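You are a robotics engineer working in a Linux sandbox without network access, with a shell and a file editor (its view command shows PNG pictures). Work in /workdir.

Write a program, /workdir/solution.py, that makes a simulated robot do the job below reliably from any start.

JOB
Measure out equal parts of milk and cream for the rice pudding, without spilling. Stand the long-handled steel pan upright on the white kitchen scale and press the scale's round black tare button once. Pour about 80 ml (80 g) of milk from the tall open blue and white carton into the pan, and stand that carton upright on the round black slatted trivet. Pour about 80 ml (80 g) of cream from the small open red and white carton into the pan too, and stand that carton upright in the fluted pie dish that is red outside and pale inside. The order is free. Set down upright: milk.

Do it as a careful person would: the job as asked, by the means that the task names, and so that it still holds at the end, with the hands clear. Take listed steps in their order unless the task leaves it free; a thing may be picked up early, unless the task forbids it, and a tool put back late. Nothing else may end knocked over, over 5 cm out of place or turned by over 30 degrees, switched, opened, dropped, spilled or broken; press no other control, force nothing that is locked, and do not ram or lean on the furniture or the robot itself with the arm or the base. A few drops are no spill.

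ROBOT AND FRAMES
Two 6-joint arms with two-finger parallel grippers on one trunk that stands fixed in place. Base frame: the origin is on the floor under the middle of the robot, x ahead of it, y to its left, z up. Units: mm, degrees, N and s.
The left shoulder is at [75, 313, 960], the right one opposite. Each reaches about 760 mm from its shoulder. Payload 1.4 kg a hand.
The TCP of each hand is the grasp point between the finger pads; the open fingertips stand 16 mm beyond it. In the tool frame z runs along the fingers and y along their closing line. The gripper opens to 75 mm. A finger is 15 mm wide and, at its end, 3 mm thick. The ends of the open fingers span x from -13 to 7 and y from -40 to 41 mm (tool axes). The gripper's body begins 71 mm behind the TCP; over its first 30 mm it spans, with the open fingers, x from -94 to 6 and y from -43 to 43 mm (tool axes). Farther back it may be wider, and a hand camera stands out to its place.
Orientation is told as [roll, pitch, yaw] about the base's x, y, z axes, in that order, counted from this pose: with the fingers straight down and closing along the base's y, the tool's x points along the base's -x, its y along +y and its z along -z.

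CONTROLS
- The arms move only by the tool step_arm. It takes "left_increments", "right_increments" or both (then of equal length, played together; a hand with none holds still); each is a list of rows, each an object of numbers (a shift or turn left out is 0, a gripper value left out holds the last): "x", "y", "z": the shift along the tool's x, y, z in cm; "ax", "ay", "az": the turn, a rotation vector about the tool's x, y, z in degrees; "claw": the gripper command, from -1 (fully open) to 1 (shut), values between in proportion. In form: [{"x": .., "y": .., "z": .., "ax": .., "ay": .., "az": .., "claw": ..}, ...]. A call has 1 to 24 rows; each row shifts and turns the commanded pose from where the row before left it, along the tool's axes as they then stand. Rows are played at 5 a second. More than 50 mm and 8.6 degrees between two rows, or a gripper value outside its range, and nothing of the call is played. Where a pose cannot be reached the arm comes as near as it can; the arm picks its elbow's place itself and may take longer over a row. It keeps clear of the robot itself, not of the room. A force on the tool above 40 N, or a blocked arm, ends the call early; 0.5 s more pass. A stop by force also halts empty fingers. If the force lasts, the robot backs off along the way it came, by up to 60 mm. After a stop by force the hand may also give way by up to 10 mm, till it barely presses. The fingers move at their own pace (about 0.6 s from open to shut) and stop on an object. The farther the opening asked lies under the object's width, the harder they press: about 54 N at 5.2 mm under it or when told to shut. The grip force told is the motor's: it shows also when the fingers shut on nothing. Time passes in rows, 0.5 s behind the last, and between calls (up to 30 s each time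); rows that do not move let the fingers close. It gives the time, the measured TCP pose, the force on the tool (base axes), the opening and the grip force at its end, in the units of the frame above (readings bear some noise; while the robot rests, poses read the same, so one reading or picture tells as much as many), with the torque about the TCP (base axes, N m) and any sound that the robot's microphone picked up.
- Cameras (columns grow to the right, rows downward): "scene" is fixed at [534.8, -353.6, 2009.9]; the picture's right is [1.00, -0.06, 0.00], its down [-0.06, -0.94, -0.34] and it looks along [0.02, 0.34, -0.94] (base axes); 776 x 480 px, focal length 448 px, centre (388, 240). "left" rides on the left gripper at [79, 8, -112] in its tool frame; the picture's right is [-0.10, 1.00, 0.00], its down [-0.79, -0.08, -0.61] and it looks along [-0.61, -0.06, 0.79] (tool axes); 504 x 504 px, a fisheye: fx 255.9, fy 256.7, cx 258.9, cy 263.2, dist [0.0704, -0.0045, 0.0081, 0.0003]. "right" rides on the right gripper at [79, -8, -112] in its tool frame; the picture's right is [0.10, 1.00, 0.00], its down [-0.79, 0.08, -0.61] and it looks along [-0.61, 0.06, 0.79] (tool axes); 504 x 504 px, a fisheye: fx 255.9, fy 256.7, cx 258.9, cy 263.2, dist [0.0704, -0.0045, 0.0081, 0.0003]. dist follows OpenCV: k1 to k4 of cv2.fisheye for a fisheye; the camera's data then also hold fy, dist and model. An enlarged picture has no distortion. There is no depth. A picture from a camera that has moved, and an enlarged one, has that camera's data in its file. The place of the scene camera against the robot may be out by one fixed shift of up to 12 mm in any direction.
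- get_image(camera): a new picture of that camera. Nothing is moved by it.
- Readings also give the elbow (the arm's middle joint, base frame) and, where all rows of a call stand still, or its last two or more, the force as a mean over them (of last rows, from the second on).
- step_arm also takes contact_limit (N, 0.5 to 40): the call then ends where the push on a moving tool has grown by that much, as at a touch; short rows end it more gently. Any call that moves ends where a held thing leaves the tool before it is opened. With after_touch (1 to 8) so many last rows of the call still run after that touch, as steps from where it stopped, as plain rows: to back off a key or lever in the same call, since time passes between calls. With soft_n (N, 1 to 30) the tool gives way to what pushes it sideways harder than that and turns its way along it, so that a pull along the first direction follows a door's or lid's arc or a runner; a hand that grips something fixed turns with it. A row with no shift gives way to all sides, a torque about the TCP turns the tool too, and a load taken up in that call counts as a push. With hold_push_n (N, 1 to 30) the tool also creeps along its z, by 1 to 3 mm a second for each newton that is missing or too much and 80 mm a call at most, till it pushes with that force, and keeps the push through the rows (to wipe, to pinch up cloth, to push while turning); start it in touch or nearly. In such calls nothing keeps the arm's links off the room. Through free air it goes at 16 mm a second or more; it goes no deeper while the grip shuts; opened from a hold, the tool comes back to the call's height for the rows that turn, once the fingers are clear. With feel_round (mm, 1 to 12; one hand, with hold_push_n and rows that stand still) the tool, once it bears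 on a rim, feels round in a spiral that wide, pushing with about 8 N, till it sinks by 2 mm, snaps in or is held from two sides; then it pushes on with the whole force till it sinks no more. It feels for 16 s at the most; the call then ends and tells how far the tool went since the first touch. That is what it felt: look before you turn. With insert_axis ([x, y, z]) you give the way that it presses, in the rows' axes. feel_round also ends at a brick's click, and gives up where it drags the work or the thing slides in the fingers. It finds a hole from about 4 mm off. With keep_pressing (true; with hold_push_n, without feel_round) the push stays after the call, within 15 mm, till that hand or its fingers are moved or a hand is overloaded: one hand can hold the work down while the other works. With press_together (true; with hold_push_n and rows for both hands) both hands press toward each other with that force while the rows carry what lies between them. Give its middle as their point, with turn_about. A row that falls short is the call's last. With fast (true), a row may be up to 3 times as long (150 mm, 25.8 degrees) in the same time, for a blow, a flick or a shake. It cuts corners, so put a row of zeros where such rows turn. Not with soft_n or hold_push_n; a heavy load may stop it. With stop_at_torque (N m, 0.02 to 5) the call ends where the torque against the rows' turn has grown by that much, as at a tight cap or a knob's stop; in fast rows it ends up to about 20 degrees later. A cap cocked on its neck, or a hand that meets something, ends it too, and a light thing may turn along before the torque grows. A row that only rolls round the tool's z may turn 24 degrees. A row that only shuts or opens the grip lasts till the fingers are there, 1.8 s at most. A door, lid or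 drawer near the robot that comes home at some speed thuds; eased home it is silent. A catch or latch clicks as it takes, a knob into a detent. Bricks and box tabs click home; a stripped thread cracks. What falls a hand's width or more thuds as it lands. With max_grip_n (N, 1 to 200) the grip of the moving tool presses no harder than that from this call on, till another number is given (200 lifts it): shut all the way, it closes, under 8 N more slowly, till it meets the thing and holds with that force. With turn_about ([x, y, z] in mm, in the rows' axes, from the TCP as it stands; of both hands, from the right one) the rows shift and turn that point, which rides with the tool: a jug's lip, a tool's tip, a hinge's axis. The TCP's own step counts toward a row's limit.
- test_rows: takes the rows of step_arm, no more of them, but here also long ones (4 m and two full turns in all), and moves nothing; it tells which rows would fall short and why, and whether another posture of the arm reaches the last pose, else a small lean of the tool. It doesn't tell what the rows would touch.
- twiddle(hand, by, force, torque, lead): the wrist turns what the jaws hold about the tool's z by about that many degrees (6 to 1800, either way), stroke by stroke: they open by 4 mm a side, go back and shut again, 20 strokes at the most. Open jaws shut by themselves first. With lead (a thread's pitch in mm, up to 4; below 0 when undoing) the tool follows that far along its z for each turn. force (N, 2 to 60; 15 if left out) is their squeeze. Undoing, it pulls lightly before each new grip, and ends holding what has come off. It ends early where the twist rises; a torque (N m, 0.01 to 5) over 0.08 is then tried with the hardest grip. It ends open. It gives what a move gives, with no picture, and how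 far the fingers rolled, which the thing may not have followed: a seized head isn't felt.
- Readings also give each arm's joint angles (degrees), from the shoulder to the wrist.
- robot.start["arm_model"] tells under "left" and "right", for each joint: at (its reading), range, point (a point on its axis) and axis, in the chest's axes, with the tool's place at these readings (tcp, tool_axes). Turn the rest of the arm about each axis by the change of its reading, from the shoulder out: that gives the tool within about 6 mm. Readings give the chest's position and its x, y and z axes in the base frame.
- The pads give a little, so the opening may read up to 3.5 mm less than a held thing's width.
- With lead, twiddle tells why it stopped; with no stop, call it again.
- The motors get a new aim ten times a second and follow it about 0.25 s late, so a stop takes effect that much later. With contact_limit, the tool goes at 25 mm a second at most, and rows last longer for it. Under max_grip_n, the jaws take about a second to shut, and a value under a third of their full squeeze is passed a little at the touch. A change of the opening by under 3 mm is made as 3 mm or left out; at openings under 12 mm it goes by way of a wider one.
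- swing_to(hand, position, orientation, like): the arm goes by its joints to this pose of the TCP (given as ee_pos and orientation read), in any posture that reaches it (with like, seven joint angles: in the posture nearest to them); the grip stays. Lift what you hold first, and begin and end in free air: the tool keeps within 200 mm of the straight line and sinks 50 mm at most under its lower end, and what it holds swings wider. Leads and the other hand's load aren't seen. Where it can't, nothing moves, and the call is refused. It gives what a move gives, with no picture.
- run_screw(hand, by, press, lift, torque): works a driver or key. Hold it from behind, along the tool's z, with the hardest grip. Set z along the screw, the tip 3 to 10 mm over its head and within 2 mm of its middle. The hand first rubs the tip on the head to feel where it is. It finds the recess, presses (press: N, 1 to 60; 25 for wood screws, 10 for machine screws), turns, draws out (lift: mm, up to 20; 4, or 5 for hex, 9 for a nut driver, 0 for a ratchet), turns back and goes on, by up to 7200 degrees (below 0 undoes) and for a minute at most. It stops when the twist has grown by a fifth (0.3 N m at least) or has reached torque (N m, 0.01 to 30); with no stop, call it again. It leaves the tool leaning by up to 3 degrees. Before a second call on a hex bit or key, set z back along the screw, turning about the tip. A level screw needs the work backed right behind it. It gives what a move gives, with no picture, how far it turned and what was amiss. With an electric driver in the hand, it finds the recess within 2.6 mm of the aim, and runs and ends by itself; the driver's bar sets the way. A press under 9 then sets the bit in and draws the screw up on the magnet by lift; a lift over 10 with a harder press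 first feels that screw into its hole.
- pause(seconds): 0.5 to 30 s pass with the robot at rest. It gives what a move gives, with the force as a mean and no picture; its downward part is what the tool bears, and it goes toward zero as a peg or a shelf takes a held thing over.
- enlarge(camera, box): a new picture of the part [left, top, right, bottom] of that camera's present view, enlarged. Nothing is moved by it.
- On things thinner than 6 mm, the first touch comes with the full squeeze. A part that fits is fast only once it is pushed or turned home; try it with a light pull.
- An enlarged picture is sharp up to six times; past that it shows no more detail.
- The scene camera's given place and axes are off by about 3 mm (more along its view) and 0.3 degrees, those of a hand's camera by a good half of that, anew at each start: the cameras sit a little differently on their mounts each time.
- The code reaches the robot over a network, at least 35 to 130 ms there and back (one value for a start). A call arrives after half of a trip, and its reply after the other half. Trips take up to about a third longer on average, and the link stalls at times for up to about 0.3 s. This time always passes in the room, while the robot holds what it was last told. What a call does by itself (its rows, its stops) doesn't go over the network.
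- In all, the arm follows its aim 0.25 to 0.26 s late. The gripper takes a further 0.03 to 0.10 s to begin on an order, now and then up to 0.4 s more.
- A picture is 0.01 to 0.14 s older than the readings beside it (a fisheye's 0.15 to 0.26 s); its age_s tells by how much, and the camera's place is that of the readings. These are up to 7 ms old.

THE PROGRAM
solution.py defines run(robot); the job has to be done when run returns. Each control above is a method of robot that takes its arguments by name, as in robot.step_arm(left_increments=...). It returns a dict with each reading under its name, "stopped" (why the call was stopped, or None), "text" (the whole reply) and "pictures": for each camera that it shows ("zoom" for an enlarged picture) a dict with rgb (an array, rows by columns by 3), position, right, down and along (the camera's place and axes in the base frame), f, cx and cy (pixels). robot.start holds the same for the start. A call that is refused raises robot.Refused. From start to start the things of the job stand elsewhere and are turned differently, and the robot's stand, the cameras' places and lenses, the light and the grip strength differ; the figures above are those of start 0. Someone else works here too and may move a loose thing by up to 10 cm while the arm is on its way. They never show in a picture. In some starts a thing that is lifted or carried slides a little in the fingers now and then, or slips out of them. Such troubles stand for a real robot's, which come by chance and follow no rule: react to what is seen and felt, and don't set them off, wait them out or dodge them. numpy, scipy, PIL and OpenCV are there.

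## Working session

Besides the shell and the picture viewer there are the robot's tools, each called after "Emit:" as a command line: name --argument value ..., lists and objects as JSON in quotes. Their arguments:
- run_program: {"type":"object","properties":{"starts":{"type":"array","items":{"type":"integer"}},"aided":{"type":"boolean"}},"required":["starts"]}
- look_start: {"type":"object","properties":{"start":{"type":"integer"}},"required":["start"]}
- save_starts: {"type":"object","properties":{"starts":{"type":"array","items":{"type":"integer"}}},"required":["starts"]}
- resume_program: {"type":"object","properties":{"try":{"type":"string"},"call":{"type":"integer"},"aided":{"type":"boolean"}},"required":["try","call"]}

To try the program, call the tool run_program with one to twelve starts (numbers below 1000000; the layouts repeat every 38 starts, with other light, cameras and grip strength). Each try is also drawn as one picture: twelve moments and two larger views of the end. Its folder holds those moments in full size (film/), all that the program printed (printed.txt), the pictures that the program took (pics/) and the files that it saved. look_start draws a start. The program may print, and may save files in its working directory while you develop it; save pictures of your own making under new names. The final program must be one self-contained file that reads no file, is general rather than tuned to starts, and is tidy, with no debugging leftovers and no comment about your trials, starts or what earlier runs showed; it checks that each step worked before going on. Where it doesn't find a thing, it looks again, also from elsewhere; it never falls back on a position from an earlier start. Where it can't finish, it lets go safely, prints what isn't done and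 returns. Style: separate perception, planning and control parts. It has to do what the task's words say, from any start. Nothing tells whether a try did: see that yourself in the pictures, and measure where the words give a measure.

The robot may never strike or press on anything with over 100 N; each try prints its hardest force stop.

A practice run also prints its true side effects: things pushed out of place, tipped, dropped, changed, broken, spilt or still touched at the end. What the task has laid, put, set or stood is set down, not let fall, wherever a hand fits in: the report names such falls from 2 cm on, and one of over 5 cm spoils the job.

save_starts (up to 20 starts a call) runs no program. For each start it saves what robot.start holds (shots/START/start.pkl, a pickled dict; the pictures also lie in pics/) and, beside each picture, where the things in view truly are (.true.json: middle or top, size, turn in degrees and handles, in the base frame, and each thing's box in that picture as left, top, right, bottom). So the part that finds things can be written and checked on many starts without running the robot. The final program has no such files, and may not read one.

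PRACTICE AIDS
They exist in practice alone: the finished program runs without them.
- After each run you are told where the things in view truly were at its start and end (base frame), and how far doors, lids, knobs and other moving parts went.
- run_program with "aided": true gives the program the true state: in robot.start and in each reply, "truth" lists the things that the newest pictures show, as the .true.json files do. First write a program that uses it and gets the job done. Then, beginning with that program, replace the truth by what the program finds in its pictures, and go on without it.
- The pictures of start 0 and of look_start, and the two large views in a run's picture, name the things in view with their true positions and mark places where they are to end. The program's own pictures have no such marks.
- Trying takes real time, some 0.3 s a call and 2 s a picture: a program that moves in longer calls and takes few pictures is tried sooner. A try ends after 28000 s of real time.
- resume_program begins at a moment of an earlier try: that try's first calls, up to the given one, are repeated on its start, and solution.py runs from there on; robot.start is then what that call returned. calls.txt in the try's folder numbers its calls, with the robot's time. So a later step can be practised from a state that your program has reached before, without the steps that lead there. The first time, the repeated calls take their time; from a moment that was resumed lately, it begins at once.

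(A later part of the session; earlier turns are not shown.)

```bash
cd /workdir && ls && wc -l src/*.py sol.py
```

```text
__pycache__
bed.py
build.sh
cam1.py
cam2.py
cam3.py
cam4.py
cam5.py
cam6.py
cam7.py
cam8.py
chain.py
cmdoff.py
crop.py
crop2.py
dev
devsol.py
dry.py
e1.py
e10.py
e2.py
e3.py
e4.py
e5.py
e6.py
e7.py
e8.py
e9.py
ed.py
err1.py
est.py
f1.py
f10.py
f2.py
f3.py
f4.py
f5.py
f6.py
f7.py
f8.py
f9.py
feas.py
fr.py
k0.py
lg.sh
lk.py
meas.py
mon.sh
mont.py
moves.py
o0.txt
o1.txt
ocr0.py
ocr1.py
ocr2.py
off.py
osc.py
p1.py
p2.py
pics
plan0.py
plan1.py
plan2.py
runs
sfm0.py
sfm1.py
sfm2.py
shape.py
shots
sim.py
sol.py
solution.py
src
src_015
src_019
src_023
src_024
start0
summ.py
t1.py
t10.py
t11.py
t12.py
t13.py
t2.py
t3.py
t4.py
t5.py
t6.py
t7.py
t7b.py
t8.py
t9.py
v
   195 src/a_geometry.py
   153 src/b_models.py
   539 src/c_perception.py
    57 src/d_display.py
   395 src/e_planning.py
   244 src/f_control.py
   432 src/g_job.py
  2015 sol.py
  4030 total
```

```bash
cd /workdir && cat src/f_control.py
```

```text
# ---------------------------------------------------------------------------
# Control
# ---------------------------------------------------------------------------

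STIFFNESS = np.array([80.0, 80.0, 80.0, 10.0, 10.0, 10.0])
FRICTION = np.array([0.2, 0.7, 0.55, 0.35, 0.25, 0.3])
FINGERS_DOWN = turn("y", 180.0)
ROW_TIME, ROWS_PER_CALL = 0.2, 24
FREE_SPEED, CARRY_SPEED, NEAR_SPEED = 190.0, 130.0, 55.0


def eased(count):
    return (1.0 - np.cos(np.pi * np.arange(1, count + 1) / count)) / 2


class Arm:
    """Turns joint aims into rows, making up for the joints' friction and give.

    force is the weight that the tool is to bear, acting at point in its frame.
    """

    def __init__(self, side, reply):
        self.side, self.claw, self.force, self.point = side, -1.0, 0.0, np.zeros(3)
        self.read(reply)
        self.restart(self.joints)

    def read(self, reply):
        roll, pitch, yaw = reply[self.side + "_orientation"]
        attitude = turn("z", yaw) @ turn("y", pitch) @ turn("x", roll) @ FINGERS_DOWN
        self.reading = shift(*reply[self.side + "_ee_pos"]) @ attitude
        self.joints = np.delete(reply[self.side + "_joint angles"], 2)
        self.gap = reply[self.side + "_finger_gap"]

    def restart(self, aim):
        """Go on from joint angles at which the arm is at rest."""
        self.aim, self.bias, self.sense = aim, np.zeros(6), np.zeros(6)
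        self.command = arm_frames(self.side, aim - self.force * self.give(aim))[-1]

    def give(self, joints):
        """The degrees by which the joints give under each newton of weight."""
        nudged = arm_frames(self.side, joints + 0.01 * np.eye(7, 6))[-1]
        heights = carry(nudged, self.point[None])[:, 0, 2] / 1000.0
        return np.degrees((heights[6] - heights[:6]) / np.radians(0.01) / STIFFNESS)

    def rows(self, aim):
        """The rows that lead to the next aim."""
        self.sense = np.where(abs(aim - self.aim) > 0.03, np.sign(aim - self.aim), self.sense)
        self.aim, rows = aim, []
        goal = arm_frames(self.side, aim + self.bias + self.sense * FRICTION - self.force * self.give(aim))[-1]
        step = to_vector(inverse(self.command) @ goal)
        for left in range(int(max(length(step[:3]) / 47.0, length(step[3:]) / 8.3)) + 1, 0, -1):
            step = to_vector(inverse(self.command) @ goal) / left
            self.command = self.command @ to_pose(step)
            values = (*step[:3] / 10.0, *step[3:], self.claw)
            rows.append(dict(zip(("x", "y", "z", "ax", "ay", "az", "claw"), map(float, values))))
        return rows

    def correct(self, weighing):
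        """Take up what the joints are off their aim; tells whether there was anything to take up."""
        error = self.aim - self.joints
        off = abs(error) > 0.16
        self.sense = np.where(off, np.sign(error), self.sense)
        if weighing:
            give = self.give(self.aim)
            extra = -0.8 * (give / FRICTION) @ (error / FRICTION) / np.sum((give / FRICTION) ** 2)
            extra = np.clip(extra, -1.5, 1.5)
            self.force, error = self.force + extra, error + extra * give
        self.bias = np.clip(self.bias + 0.85 * off * error, -4.0, 4.0)
        return off.any()


class Body:
    """Moves the arms to true poses, takes the pictures and notices when a load is lost."""

    def __init__(self, robot, world):
        self.robot, self.world, self.time = robot, world, robot.start["time"]
        self.arms = {side: Arm(side, robot.start) for side in SIDES}
        self.lenses = {side: self._view(side, robot.start, side) for side in SIDES}

    def joints(self):
        return {side: arm.joints for side, arm in self.arms.items()}

    def gaps(self):
        return {side: arm.gap for side, arm in self.arms.items()}

    def tool(self, side):
        """The true pose that a tool is aimed at."""
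        return self.world.tool(side, self.arms[side].aim)

    def load(self, side):
        return next(((name, self.world.pose(name)) for name, holder in self.world.holder.items() if holder == side), None)

    def holds(self, side, name):
        return abs(self.arms[side].gap - MODELS[name].width) < 4.5

    def _read(self, reply):
        self.time = reply["time"]
        for arm in self.arms.values():
            arm.read(reply)

    def _send(self, rows):
        count = max(map(len, rows.values()))
        for first in range(0, count, ROWS_PER_CALL):
            reply = self.robot.step_arm(**{side + "_increments": (part + [{}] * count)[first:count][:ROWS_PER_CALL]
                                           for side, part in rows.items()})
            self._read(reply)
            stopped = reply["stopped"] or ("out of reach" in reply["text"] and "it is out of reach")
            self._check_loads()
            if stopped:
                for side in rows:
                    self._settle(side)
                raise Setback(f"a move was stopped: {stopped}")

    def _settle(self, side):
        """Hold an arm where it has got to."""
        with contextlib.suppress(self.robot.Refused):
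            self.home(side, self.arms[side].joints)

    def _check_loads(self):
        for name, side in list(self.world.holder.items()):
            if not self.holds(side, name):
                pose = self.world.tool(side, self.arms[side].joints) @ self.world.pose(name)
                self.world.put(name, upright(pose, COUNTER))
                self.arms[side].force = 0.0
                self._settle(side)
                raise Lost(name)

    def play(self, side, aims):
        self._send({side: [row for aim in aims for row in self.arms[side].rows(aim)]})

    def home(self, side, joints):
        """Move an arm to joint angles by an absolute command, from which the rows then count exactly."""
        self.arms[side].restart(joints)
        tool = self.arms[side].command
        attitude = Rotation.from_matrix((tool @ FINGERS_DOWN)[:3, :3]).as_euler("xyz", degrees=True)
        self._read(self.robot.swing_to(hand=side, position=tool[:3, 3].tolist(), orientation=attitude.tolist(),
                                       like=np.insert(joints, 2, 0.0).tolist()))

    def swing(self, goals):
        """Move both arms by their joints."""
        count = int(max(abs(goals[side] - self.arms[side].aim).max() for side in SIDES) / 3.4) + 3
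        self._send({side: [row for aim in between(arm.aim, goals[side], eased(count)) for row in arm.rows(aim)]
                    for side, arm in self.arms.items()})

    def follow(self, side, tools):
        """Take a tool through true poses, one for each row."""
        aims = self.world.joints(side, tools)
        reached = ((aims > JOINT_MIN - 4.0) & (aims < JOINT_MAX + 3.0)).all(1)
        if not reached[-1]:
            raise Setback(f"a pose is out of the {side} arm's reach")
        self.play(side, aims[reached])

    def go(self, side, tool, speed=NEAR_SPEED):
        """Move a tool straight to a true pose, gently from rest to rest."""
        start, goal = hand_state(self.tool(side)), hand_state(tool)
        joint_way = np.nan_to_num(abs(self.world.joints(side, tool) - self.arms[side].aim)).max()
        count = int(np.pi / 2 * max(span(start, goal) / speed / ROW_TIME, joint_way / 5.5)) + 2
        pieces = -(-count // ROWS_PER_CALL)
        for piece in range(pieces):
            self.follow(side, hand_pose(*between(start, goal, (piece + eased(count // pieces)) / pieces).T))

    def trim(self, side, rounds=2, weighing=False):
        """Bring the joints onto their aim."""
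        arm = self.arms[side]
        for _ in range(rounds):
            if arm.correct(weighing):
                self.play(side, [arm.aim] * 2)

    def bear(self, side, force, rows=4):
        """Change the weight that a tool bears bit by bit; below zero it presses down."""
        arm, steps = self.arms[side], []
        for arm.force in np.linspace(arm.force, force, rows + 1)[1:]:
            steps += arm.rows(arm.aim)
        self._send({side: steps})

    def set_gap(self, side, gap):
        arm = self.arms[side]
        claw = 1.0 - 2.0 * gap / OPENING
        if claw != arm.claw:
            arm.claw = claw
            self.play(side, [arm.aim] * 5)

    def wait(self, seconds):
        self._read(self.robot.pause(seconds=seconds))
        self._check_loads()

    def _view(self, side, reply, picture):
        return View(side, reply["pictures"][picture], self.joints(), self.gaps())

    def views(self):
        """A picture from each hand, taken once the arms are still."""
        for _ in range(5):
            before = self.joints()
            self.wait(0.5)
            if all(abs(joints - before[side]).max() < 0.25 for side, joints in self.joints().items()):
                break
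        self.lenses = {side: self._view(side, self.robot.get_image(camera=side), side) for side in SIDES}
        return list(self.lenses.values())

    def close_up(self, side, point, radius):
        """An enlarged picture of a ball around a point, or None if it lies outside the camera's view."""
        lens = self.lenses[side]
        inside = carry(inverse(self.world.tool(side, self.arms[side].joints) @ lens.mount), point[None])
        if inside[0, 2] < 0.6 * length(inside[0]):
            return None
        half = np.clip(1.2 * radius * lens.focus[0] / length(inside[0]), 42.0, 110.0)
        box = (lens.pixels(inside)[0] + [[-half], [half]]).clip(0, len(lens.rgb)).ravel()
        return self._view(side, self.robot.enlarge(camera=side, box=[int(edge) for edge in box]), "zoom")


class Doser:
    """Tells from the weight poured so far how to tilt a carton next."""

    UNSETTLED = 0.14  # grams that only show once the liquid has come to rest, for each mm of the carton's width

    def __init__(self, model, portion, grams, time):
        self.model, self.goal, self.grams, self.time = model, portion - self.UNSETTLED * model.width, grams, time
        self.first, self.rate, self.flowing = grams, 0.0, False

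    def note(self, grams, time):
        self.rate += 0.7 * (max(grams - self.grams, 0.0) / (time - self.time) - self.rate)
        self.grams, self.time = grams, time
        self.flowing |= abs(grams - self.first) >= 2.0

    def enough(self):
        return self.flowing and self.grams + 0.9 * self.rate >= self.goal

    def surface(self, tilt):
        """The length of the liquid's surface when it is level with the lip."""
        depth = self.model.width if tilt < 90.0 else self.model.width / 2 - self.model.lip[0]
        return min(self.model.height, depth / max(abs(np.cos(np.radians(tilt))), 1e-3))

    def degrees(self, tilt, head):
        """The change of tilt that raises the liquid at the lip by so many mm."""
        return np.degrees(2.0 * head / self.surface(tilt))

    def step(self, tilt):
        if not self.flowing:
            return min(self.degrees(tilt, 2.5 if self.goal - self.grams > 35.0 else 0.8), 3.5)
        wanted = np.clip((self.goal - self.grams) / 3.5, 2.0, 6.0)
        sinking = 1000.0 * wanted / (self.model.width * self.surface(tilt))
        return np.clip(self.degrees(tilt, 0.8 * sinking + 0.2 * (wanted - self.rate)), -3.0, 2.0)
```

```bash
cd /workdir && cat src/e_planning.py
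```

```text
# ---------------------------------------------------------------------------
# Planning
# ---------------------------------------------------------------------------

JOINT_MIN = np.array([-110.0, -75.0, 22.0, -82.0, 8.0, -116.0])
JOINT_MAX = np.array([110.0, 110.0, 165.0, 84.0, 172.0, 116.0])
OWN_GROUND = np.array([(-100.0, -580.0), (450.0, -580.0), (450.0, 580.0), (-100.0, 580.0)])
COLUMNS = np.array([(-20.0, 0.0, 90.0), (60.0, 300.0, 70.0), (60.0, -300.0, 70.0)])
TIGHT, ROOMY, ELBOW_ROOM, LIFT, STANDOFF = 5.0, 30.0, 32.0, 45.0, 40.0
TILTS = np.array([0.0, 18.0, 35.0, 50.0, 65.0, 80.0, 92.0, 102.0, 109.0, 116.0, 123.0, 130.0])
CARTON_GRIPS = {"milk": ((115, 14), (115, 6), (130, 14), (130, 6), (115, 24), (130, 34)),
                "cream": ((78, 22), (86, 16), (70, 28), (94, 12), (100, 7), (86, 30), (62, 34))}
HOVER = {"counter": LIFT, "scale": 30.0, "trivet": 30.0, "dish": 62.0}


def footprints(world):
    """Points of the counter that the job's things show to be free of other things."""
    points = [carry(world.pose(name), MODELS[name].skin) for name in world.resting()]
    if "scale" in world.anchor:
        points.append(carry(world.pose("scale"), PLATFORM + [(250.0, -40.0, 0.0), (250.0, 40.0, 0.0)]))
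    return np.vstack(points)[:, :2]


class Room:
    """All that one arm has to keep clear of.

    counter holds points whose hull lies on the counter and is free of unknown
    things; the arm stays between that and the robot. joints and gaps are the
    present readings of both arms.
    """

    def __init__(self, world, side, counter, joints, gaps, partner=None):
        frames = world.frames(other(side), joints[other(side)])
        self.world, self.side, self.neighbour = world, side, arm_balls(frames, gaps[other(side)])
        self.partner = partner or Room(world, other(side), counter, joints, gaps, self)
        self.things = {name: frames[-1] @ world.pose(name) if name in world.holder else world.pose(name)
                       for name in world.anchor if world.holder.get(name) != side}
        self.counter, self.fence = ConvexHull(counter), ConvexHull(np.vstack([OWN_GROUND, counter])).equations

    def overhang(self, points):
        """How far points lie outside the known part of the counter."""
        return (points @ self.counter.equations[:, :2].T + self.counter.equations[:, 2]).max(-1)

    def balls(self, joints, gap, load=None):
        """The balls of the arm, after those of its load; a load is (name, pose in the tool's frame)."""
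        frames = self.world.frames(self.side, joints)
        balls = arm_balls(frames, gap)
        if load:
            skin = np.pad(carry(load[1], MODELS[load[0]].skin), ((0, 0), (0, 1)))
            balls = np.concatenate([place_balls(frames[-1], skin), balls], -2)
        return balls

    def _clearance(self, joints, gap, load, touched):
        balls = self.balls(joints, gap, load)
        points, working = balls[..., :3], len(MODELS[load[0]].skin) if load else FINGER_BALLS
        fence = -(points[..., :2] @ self.fence[:, :2].T + self.fence[:, 2]).max(-1)
        nearest = np.minimum(fence + 15.0, ball_distance(points, self.neighbour[COARSE_BALLS]) - ELBOW_ROOM)
        for x, y, radius in COLUMNS:
            nearest[:, :-6] = np.minimum(nearest[:, :-6], length(points[:, :-6, :2] - (x, y)) - radius)
        for name in ("counter", *self.things):
            if load and name == load[0]:
                continue
            gaps = points[..., 2] - COUNTER if name == "counter" else MODELS[name].distance(self.things[name], points)
            if name in touched:
                gaps[:, :working] = np.inf
            nearest = np.minimum(nearest, gaps)
        return (nearest - balls[..., 3]).min(-1)

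    def measure(self, tools, gap, load=None, touched=(), whole=0):
        """Clearance in mm and the joints' slack in degrees at tool poses.

        The load, or else the fingers, may touch the things named in touched.
        With whole, paths whose first so many poses are not all in reach are skipped.
        """
        joints = self.world.joints(self.side, tools)
        slack = np.nan_to_num(np.minimum(joints - JOINT_MIN, JOINT_MAX - joints).min(-1), nan=-1.0)
        usable = slack > 0
        if whole:
            usable &= usable[..., :whole].all(-1, keepdims=True)
        clearance, chosen = np.full(slack.shape, -999.0), joints[usable]
        if len(chosen):
            parts = np.array_split(chosen, len(chosen) // 400 + 1)
            clearance[usable] = np.concatenate([self._clearance(part, gap, load, touched) for part in parts])
        return clearance, slack

    def cost(self, tools, gap, load=None, touched=(), whole=0):
        """How cramped and strained tool poses are; infinite where they are impossible."""
        clearance, slack = self.measure(tools, gap, load, touched, whole)
        elbow = np.nan_to_num(np.minimum(arm_joints(self.side, tools), self.world.joints(self.side, tools))[..., 2], nan=10.0)
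        cost = ((ROOMY - clearance).clip(0) / 8.0) ** 2 + ((15.0 - slack).clip(0) / 7.0) ** 2
        return np.where(clearance > TIGHT, cost + ((42.0 - elbow).clip(0) / 5.0) ** 2, np.inf)

    def display_lookouts(self):
        return Lookouts(self, carry(self.things["scale"], DISPLAY[None])[0], (28.0, 38.0, 48.0, 60.0), (10.0, -8.0))

    def facing(self, point):
        """The heading from this arm's shoulder to a point."""
        return heading(point[:2] - COLUMNS[1 + SIDES.index(self.side), :2])


class Lookouts:
    """Tool poses from which an arm's camera has a clear sight of a point.

    rises are the angles of the sight over the counter, and the tool points lower by one of two dips.
    """

    def __init__(self, room, target, rises, dips):
        azimuth, rise, distance, twist, dip = table(
            np.arange(-120.0, 121.0, 12.0), rises, (270.0, 330.0, 400.0, 470.0), (0.0, -25.0, 25.0), dips)
        eyes = target - distance[:, None] * hand_pose(yaw=azimuth, dip=rise)[:, :3, 2]
        tools = hand_pose(*eyes.T, azimuth + twist, (rise + dip).clip(max=75.0)) @ shift(*-LENS)
        costs = room.cost(tools, OPENING) + (distance / np.sin(np.radians(rise)) / 400.0) ** 2
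        chosen = np.arange(0, len(costs), 6) + costs.reshape(-1, 6).argmin(1)
        chosen = chosen[costs[chosen] < 9.0]
        self.tools, self.costs = tools[chosen], costs[chosen]
        self.rays = between(target, eyes[chosen], np.linspace(0.1, 1.0, 14))
        self.balls = room.balls(room.world.joints(room.side, self.tools), OPENING)[:, COARSE_BALLS]
        self.sight = np.full(len(chosen), np.inf)
        for name, pose in room.things.items():
            if len(chosen) and MODELS[name].distance(pose, target[None])[0] > 10.0:
                self.sight = np.minimum(self.sight, MODELS[name].distance(pose, self.rays).min(0) + 15.0)

    def rank(self, screens, neighbours):
        """The cost of the best lookout, and the good ones in order, given balls that hide and balls to keep off."""
        if not len(self.tools):
            return np.inf, []
        screens, neighbours = (balls.reshape(-1, 4)[::2] for balls in (screens, neighbours))
        sight = np.minimum(self.sight, ball_distance(self.rays, screens).min(0))
        costs = self.costs + np.where(sight > 20.0, ((50.0 - sight).clip(0) / 10.0) ** 2, np.inf)
        balls = self.balls[np.isfinite(costs)]
        gaps = (ball_distance(balls[..., :3], neighbours) - balls[..., 3]).min(1)
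        costs[np.isfinite(costs)] += np.where(gaps > 50.0, ((75.0 - gaps).clip(0) / 12.0) ** 2, np.inf)
        chosen = []
        for k in costs.argsort()[:np.isfinite(costs).sum()]:
            if len(chosen) < 4 and all(length(self.rays[3, k] - self.rays[3, j]) > 25.0 for j in chosen):
                chosen.append(k)
        return costs.min(), list(self.tools[chosen])


SWEEP = np.array([1.0, 1.0, 1.0, 3.0, 3.0, 2.0])


def span(start, end):
    """The length of a move between hand states, with turns counted by their sweep."""
    return length((end - start) * SWEEP)


def shortest_chain(states, tolls, passable):
    """The numbers of the states on the cheapest way from the first to the second, or None.

    A link is only tested once it lies on the cheapest way.
    """
    count = len(states)
    spans, near = cKDTree(states * SWEEP).query(states * SWEEP, min(count, 18))
    firsts = np.repeat(np.arange(count), near.shape[1])
    links = csr_matrix((spans.ravel() * (tolls[firsts] + tolls[near.ravel()]), (firsts, near.ravel())), (count, count))
    links, tested = links.maximum(links.T), {}
    for _ in range(300):
        costs, before = dijkstra(links, indices=0, return_predecessors=True)
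        if costs[1] > 1e6:
            break
        chain = [1]
        while chain[0]:
            chain.insert(0, before[chain[0]])
        for a, b in set(zip(chain, chain[1:])) - set(tested):
            tested[a, b] = passable(states[a], states[b])
            if not tested[a, b]:
                links[a, b] = links[b, a] = 1e7
        if all(tested[link] for link in zip(chain, chain[1:])):
            return chain
    return None


def tighten(states, price, passable, nudges):
    """Make a way cheaper by dropping and nudging its inner states."""
    states = list(states)
    for turn_number, nudge in enumerate(nudges):
        if len(states) > 2:
            k = 1 + turn_number % (len(states) - 2)
            before, state, after = states[k - 1:k + 2]
            now = price(before, state) + price(state, after)
            if price(before, after) < now + 40.0 and passable(before, after):
                del states[k]
            elif (price(before, state + nudge) + price(state + nudge, after) < now
                  and passable(before, state + nudge) and passable(state + nudge, after)):
                states[k] = state + nudge
    return np.array(states)


def route(room, start, goal, gap, load, random):
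    """Hand states from one tool pose to another, joined by straight moves through free room.

    A load is kept low and over the counter where that is possible.
    """
    ends = np.array([hand_state(start), hand_state(goal)])
    spare = room.measure(np.array([start, goal]), gap, load)[0].clip(-100.0) - 3.0
    wide = np.array([190.0, 190.0, 30.0, 40.0, 0.0 if load else 20.0, 0.0])

    def free(states):
        allowed = (spare + 0.2 * length(states[:, None, :3] - ends[:, :3])).min(1).clip(max=margin)
        return room.measure(hand_pose(*states.T), gap, load)[0] >= allowed

    def passable(a, b):
        return free(between(a, b, np.linspace(0.0, 1.0, int(span(a, b) / 14.0) + 3)[1:])).all()

    def tolls(states):
        if not load:
            return np.ones(len(states))
        overhang = room.overhang((hand_pose(*states.T) @ load[1])[:, :2, 3])
        return 1.0 + (states[:, 2] - ends[:, 2].max()).clip(0) / 40.0 + (overhang.clip(0) / 20.0) ** 2

    def price(a, b):
        return span(a, b) * tolls(between(a, b, np.linspace(0.0, 1.0, 9))).mean()

    for margin, count in ((ROOMY - 4.0, 2500), (20.0, 7000), (13.0, 12000)):
        if passable(*ends):
            return ends
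        states = random.uniform(ends.min(0) - wide, ends.max(0) + wide, (count, 6))
        states[:, 2] += (150.0 if load else 220.0) * random.random(count) ** 2
        nearby = np.repeat(ends, 100, 0) + random.normal(0.0, 0.2, (200, 6)) * wide + (0, 0, 25, 0, 0, 0)
        states = np.vstack([nearby, states])
        states = np.vstack([ends, states[free(states)]])
        chain = shortest_chain(states, tolls(states), passable)
        if chain:
            return tighten(states[chain], price, passable, random.normal(0.0, 0.12, (400 if load else 60, 6)) * wide)
    raise Setback(f"the {room.side} arm finds no free way")


def grips(name, faces=4):
    """Tool poses in a thing's frame that hold it, and how unwelcome each is.

    The pan is pinched at its rim, away from its handle and its lip. A carton
    is taken by two faces.
    """
    if name == "pan":
        place, hand, dip = table(np.r_[45:226:10, 315], (-1.0, 1.0), (22.0, 27.0, 35.0))
        poses = (turn("z", place + 90.0 * hand) @ shift(5.5, -62.8 * hand, 61.0)
                 @ turn("x", 10.0 * hand) @ hand_pose(dip=dip))
        return poses, abs(dip - 27.0) / 3.0
    face, k = table(90.0 * np.arange(faces), np.arange(len(CARTON_GRIPS[name])))
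    height, dip = np.array(CARTON_GRIPS[name], float)[k].T
    return turn("z", face) @ hand_pose(-4.0, 0.0, height, dip=dip), 0.25 * k


def opening(name):
    return 34.0 if name == "pan" else OPENING


def ways_out(name, held):
    """Shifts in a gripping tool's frame that just take its open fingers clear of the thing."""
    grip = inverse(held)
    if name == "pan":
        return [42.0 * held[:3, 2]]
    back = -UP * (MODELS[name].width / 2 + 28.0) / length(grip[:2, 2])
    return [back] if name == "milk" else [back, held[:3, 2] * (MODELS[name].lip[2] + 24.0 - grip[2, 3])]


def drawn_back(tool, way, beyond):
    """A gripping tool drawn back along a way out, and farther by so many mm."""
    return tool @ shift(*np.multiply.outer(way, 1.0 + np.asarray(beyond) / length(way)))


def plan_way_out(room, name, pose, held, beyond):
    """The cost of the best way out from a grip on a thing that stands at a pose, and that way."""
    things, ways = room.things, ways_out(name, held)
    room.things = {**things, name: pose}
    tools = [drawn_back(pose @ inverse(held), way, (-length(way), 0.0, beyond)) for way in ways]
    costs = room.cost(np.array(tools), opening(name), None, (name,), 3).max(1) + 0.5 * np.arange(len(ways))
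    room.things = things
    return costs.min(), ways[costs.argmin()]


def handling_cost(room, name, poses, held, stand=None):
    """The cost of leaving a thing at each pose on a stand or, with no stand, of taking it from there."""
    touched = ("counter", stand) if stand else ("counter", *room.things)
    tools = shift(z=np.array([0.0, HOVER.get(stand, LIFT)])) @ (poses @ inverse(held))[:, None]
    cost = room.cost(tools, MODELS[name].width, (name, held), touched, 2).max(1)
    for k in np.flatnonzero(np.isfinite(cost)):
        cost[k] = max(cost[k], plan_way_out(room, name, poses[k], held, 20.0 if stand else STANDOFF)[0])
    return cost


def plan_stand(room, name, held, stand):
    """The cost of standing a held thing on its stand, and its pose there in the stand's frame."""
    base = room.things[stand]
    facing = room.facing(base[:3, 3]) - heading(base[:3, 0])
    if stand == "scale":
        yaw, offset = table(np.arange(-70.0, 71.0, 7.0), (0.0, 12.0, 24.0))
        poses = shift(*PLATFORM) @ turn("z", facing) @ shift(-offset) @ turn("z", yaw - facing)
        unwelcome = (yaw / 22.0) ** 2 + (offset / 10.0) ** 2
    else:
        offsets, height = ((0.0, 20.0, 35.0, 50.0), DISH_FLOOR) if stand == "dish" else ((0.0, 12.0, 24.0), TRIVET_TOP)
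        azimuth, offset = table(facing + np.arange(-75.0, 76.0, 12.5), offsets)
        poses = turn("z", azimuth) @ shift(-offset, 0.0, height) @ turn("z", -heading(inverse(held)[:3, 2]))
        unwelcome = 3.0 * (offset / offsets[-1]) ** 2
    costs = unwelcome + handling_cost(room, name, base @ poses, held, stand)
    return costs.min(), poses[costs.argmin()]


def pouring(name, pan, way, tilts):
    """Poses of a carton tilted over the pan; way is (heading of the pour, the carton's spin, lip's height)."""
    model, (direction, spin, height) = MODELS[name], way
    attitude, angle = turn("z", direction) @ turn("y", tilts), np.radians(tilts)
    lowest = model.lip[2] * np.cos(angle) + (0.55 * model.width - model.lip[0]) * np.sin(angle)
    z = np.maximum(PAN_HEIGHT + height + np.interp(tilts, (50.0, 70.0, 90.0), (42.0, 14.0, 0.0)), lowest + LIFT - 10.0)
    before = np.interp(tilts, (0.0, 50.0, 90.0), (135.0, 32.0, 18.0))
    lip = shift(*pan[:3, 3]) @ turn("z", direction) @ shift(-before, 0.0, z) @ turn("z", -direction)
    return lip @ attitude @ shift(*-model.lip) @ turn("z", spin)


def plan_pour(room, name, held):
    """The best way to pour from a held carton as cost, way, greatest tilt and the poses for the watching hand."""
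    model, pan, load = MODELS[name], room.things["pan"], (name, held)
    direction, twist, height = table(np.arange(0.0, 360.0, 12.0), (-90, -75, -60, -40, 40, 60, 75, 90),
                                     (40.0, 52.0, 66.0, 82.0))
    ways = np.c_[direction, twist - heading(inverse(held)[:3, 2]), height]
    cartons = pouring(name, pan, ways.T[:, :, None], TILTS)
    tools = cartons @ inverse(held)
    costs = room.cost(tools, model.width, load, (), np.sum(TILTS < 105.0))
    likely = np.isfinite(costs[:, 0])
    lips = (cartons[likely] @ turn("z", -ways[likely, 1:2]) @ shift(*model.lip))[..., None, :3, 3]
    stream = carry(inverse(tools[likely]), lips - np.outer(np.arange(0.0, 120.0, 8.0), UP))
    dry = ball_distance(stream, hand_balls(model.width)).min(-1) + np.interp(TILTS, (50.0, 80.0), (20.0, 0.0))
    costs[likely] += np.where(dry > 5.0, ((20.0 - dry).clip(0) / 6.0) ** 2, np.inf)
    left_inside = model.width / 2000.0 * (model.width / 2 - 11.0) ** 2 / np.tan(np.radians((TILTS - 90.0).clip(0.1)))
    costs = np.maximum.accumulate(costs, axis=1) + np.where(TILTS > 100.0, (left_inside / 16.0) ** 2, np.inf)
    costs += ((height[:, None] - 40.0) / 16.0) ** 2
    best = np.inf, None, None, None
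    for k in costs.min(1).argsort():
        if costs[k].min() + 1.0 >= best[0]:
            break
        last = costs[k].argmin()
        sweep = room.balls(room.world.joints(room.side, tools[k, :last + 1]), model.width, load)
        watching, lookouts = room.partner.display_lookouts.rank(sweep[3:], sweep)
        best = min(best, (costs[k, last] + watching, ways[k], TILTS[last], lookouts), key=lambda entry: entry[0])
    return best


def onward_cost(room, name, held, stand, pour):
    """The cost of what is to be done with a held thing."""
    cost = plan_stand(room, name, held, stand)[0] if stand in room.things else 0.0
    if pour and np.isfinite(cost):
        cost += plan_pour(room, name, held)[0]
    return cost


def plan_grip(first, name, stand, pour):
    """The cost, arm and grip that best serve to take a thing, pour from it if need be and stand it."""
    (poses, unwelcome), best = grips(name), (np.inf, None, None)
    for room in (first, first.partner):
        costs = unwelcome + [handling_cost(room, name, room.things[name][None], inverse(grip))[0] for grip in poses]
        for k in costs.argsort():
            if costs[k] < best[0]:
                cost = costs[k] + onward_cost(room, name, inverse(poses[k]), stand, pour)
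                best = min(best, (cost, room.side, poses[k]), key=lambda entry: entry[0])
    return best


def plan_spot(room, name, held, stand=None, pour=False):
    """The cost of leaving a held thing on a free spot from where it can be taken better, and its pose there."""
    x, y = table(*map(np.arange, room.counter.min_bound, room.counter.max_bound, (35.0, 35.0)))
    free = room.overhang(np.c_[x, y]) < -25.0
    for rival in set(room.things) - {name}:
        free &= MODELS[rival].distance(room.things[rival], np.c_[x, y, np.full(len(x), COUNTER + 9.0)]) > 55.0
    spot, yaw = table(np.flatnonzero(free), np.arange(0.0, 360.0, 15.0))
    poses = shift(x[spot], y[spot], COUNTER) @ turn("z", yaw)
    costs = handling_cost(room, name, poses, held, "counter")
    costs += length(poses[:, :2, 3] - room.partner.things[name][:2, 3]) / 100.0
    poses, costs = poses[np.isfinite(costs)], costs[np.isfinite(costs)]
    if stand and len(poses):
        options = [(unwelcome + onward_cost(taker, name, inverse(grip), stand, pour), taker, grip)
                   for taker in (room, room.partner) for grip, unwelcome in zip(*grips(name, faces=1))]
        onward, taker, grip = min(options, key=lambda entry: entry[0])
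        ways = turn("z", np.arange(0.0, 360.0, MODELS[name].symmetry)) @ grip
        costs += onward + np.min([handling_cost(taker, name, poses, inverse(way)) for way in ways], 0)
    return (costs.min(), poses[costs.argmin()]) if len(poses) else (np.inf, None)


def over_button(scale, press, heights):
    """Tool poses over the tare button: straight up at first, then back along the fingers."""
    return shift(z=np.minimum(heights, 14.0)) @ scale @ press @ shift(z=np.minimum(14.0 - heights, 0.0))


def plan_press(room):
    """The cost of pressing the tare button, and the tool's pose for it in the scale's frame."""
    scale = room.things["scale"]
    yaw, dip = table(np.arange(-90.0, 91.0, 10.0), (32.0, 40.0, 48.0, 55.0, 62.0))
    poses = hand_pose(*BUTTON, yaw, dip) @ shift(*-FINGERTIP)
    tools = over_button(scale, poses[:, None], np.array([0.0, 14.0, 40.0, 80.0]))
    costs = room.cost(tools, 0.0, None, ("counter", "scale")).max(1) + ((dip - 55.0) / 10.0) ** 2
    costs += (wrap(yaw + heading(scale[:3, 0]) - room.facing(scale[:3, 3])) / 30.0) ** 2
    return costs.min(), poses[costs.argmin()]
```

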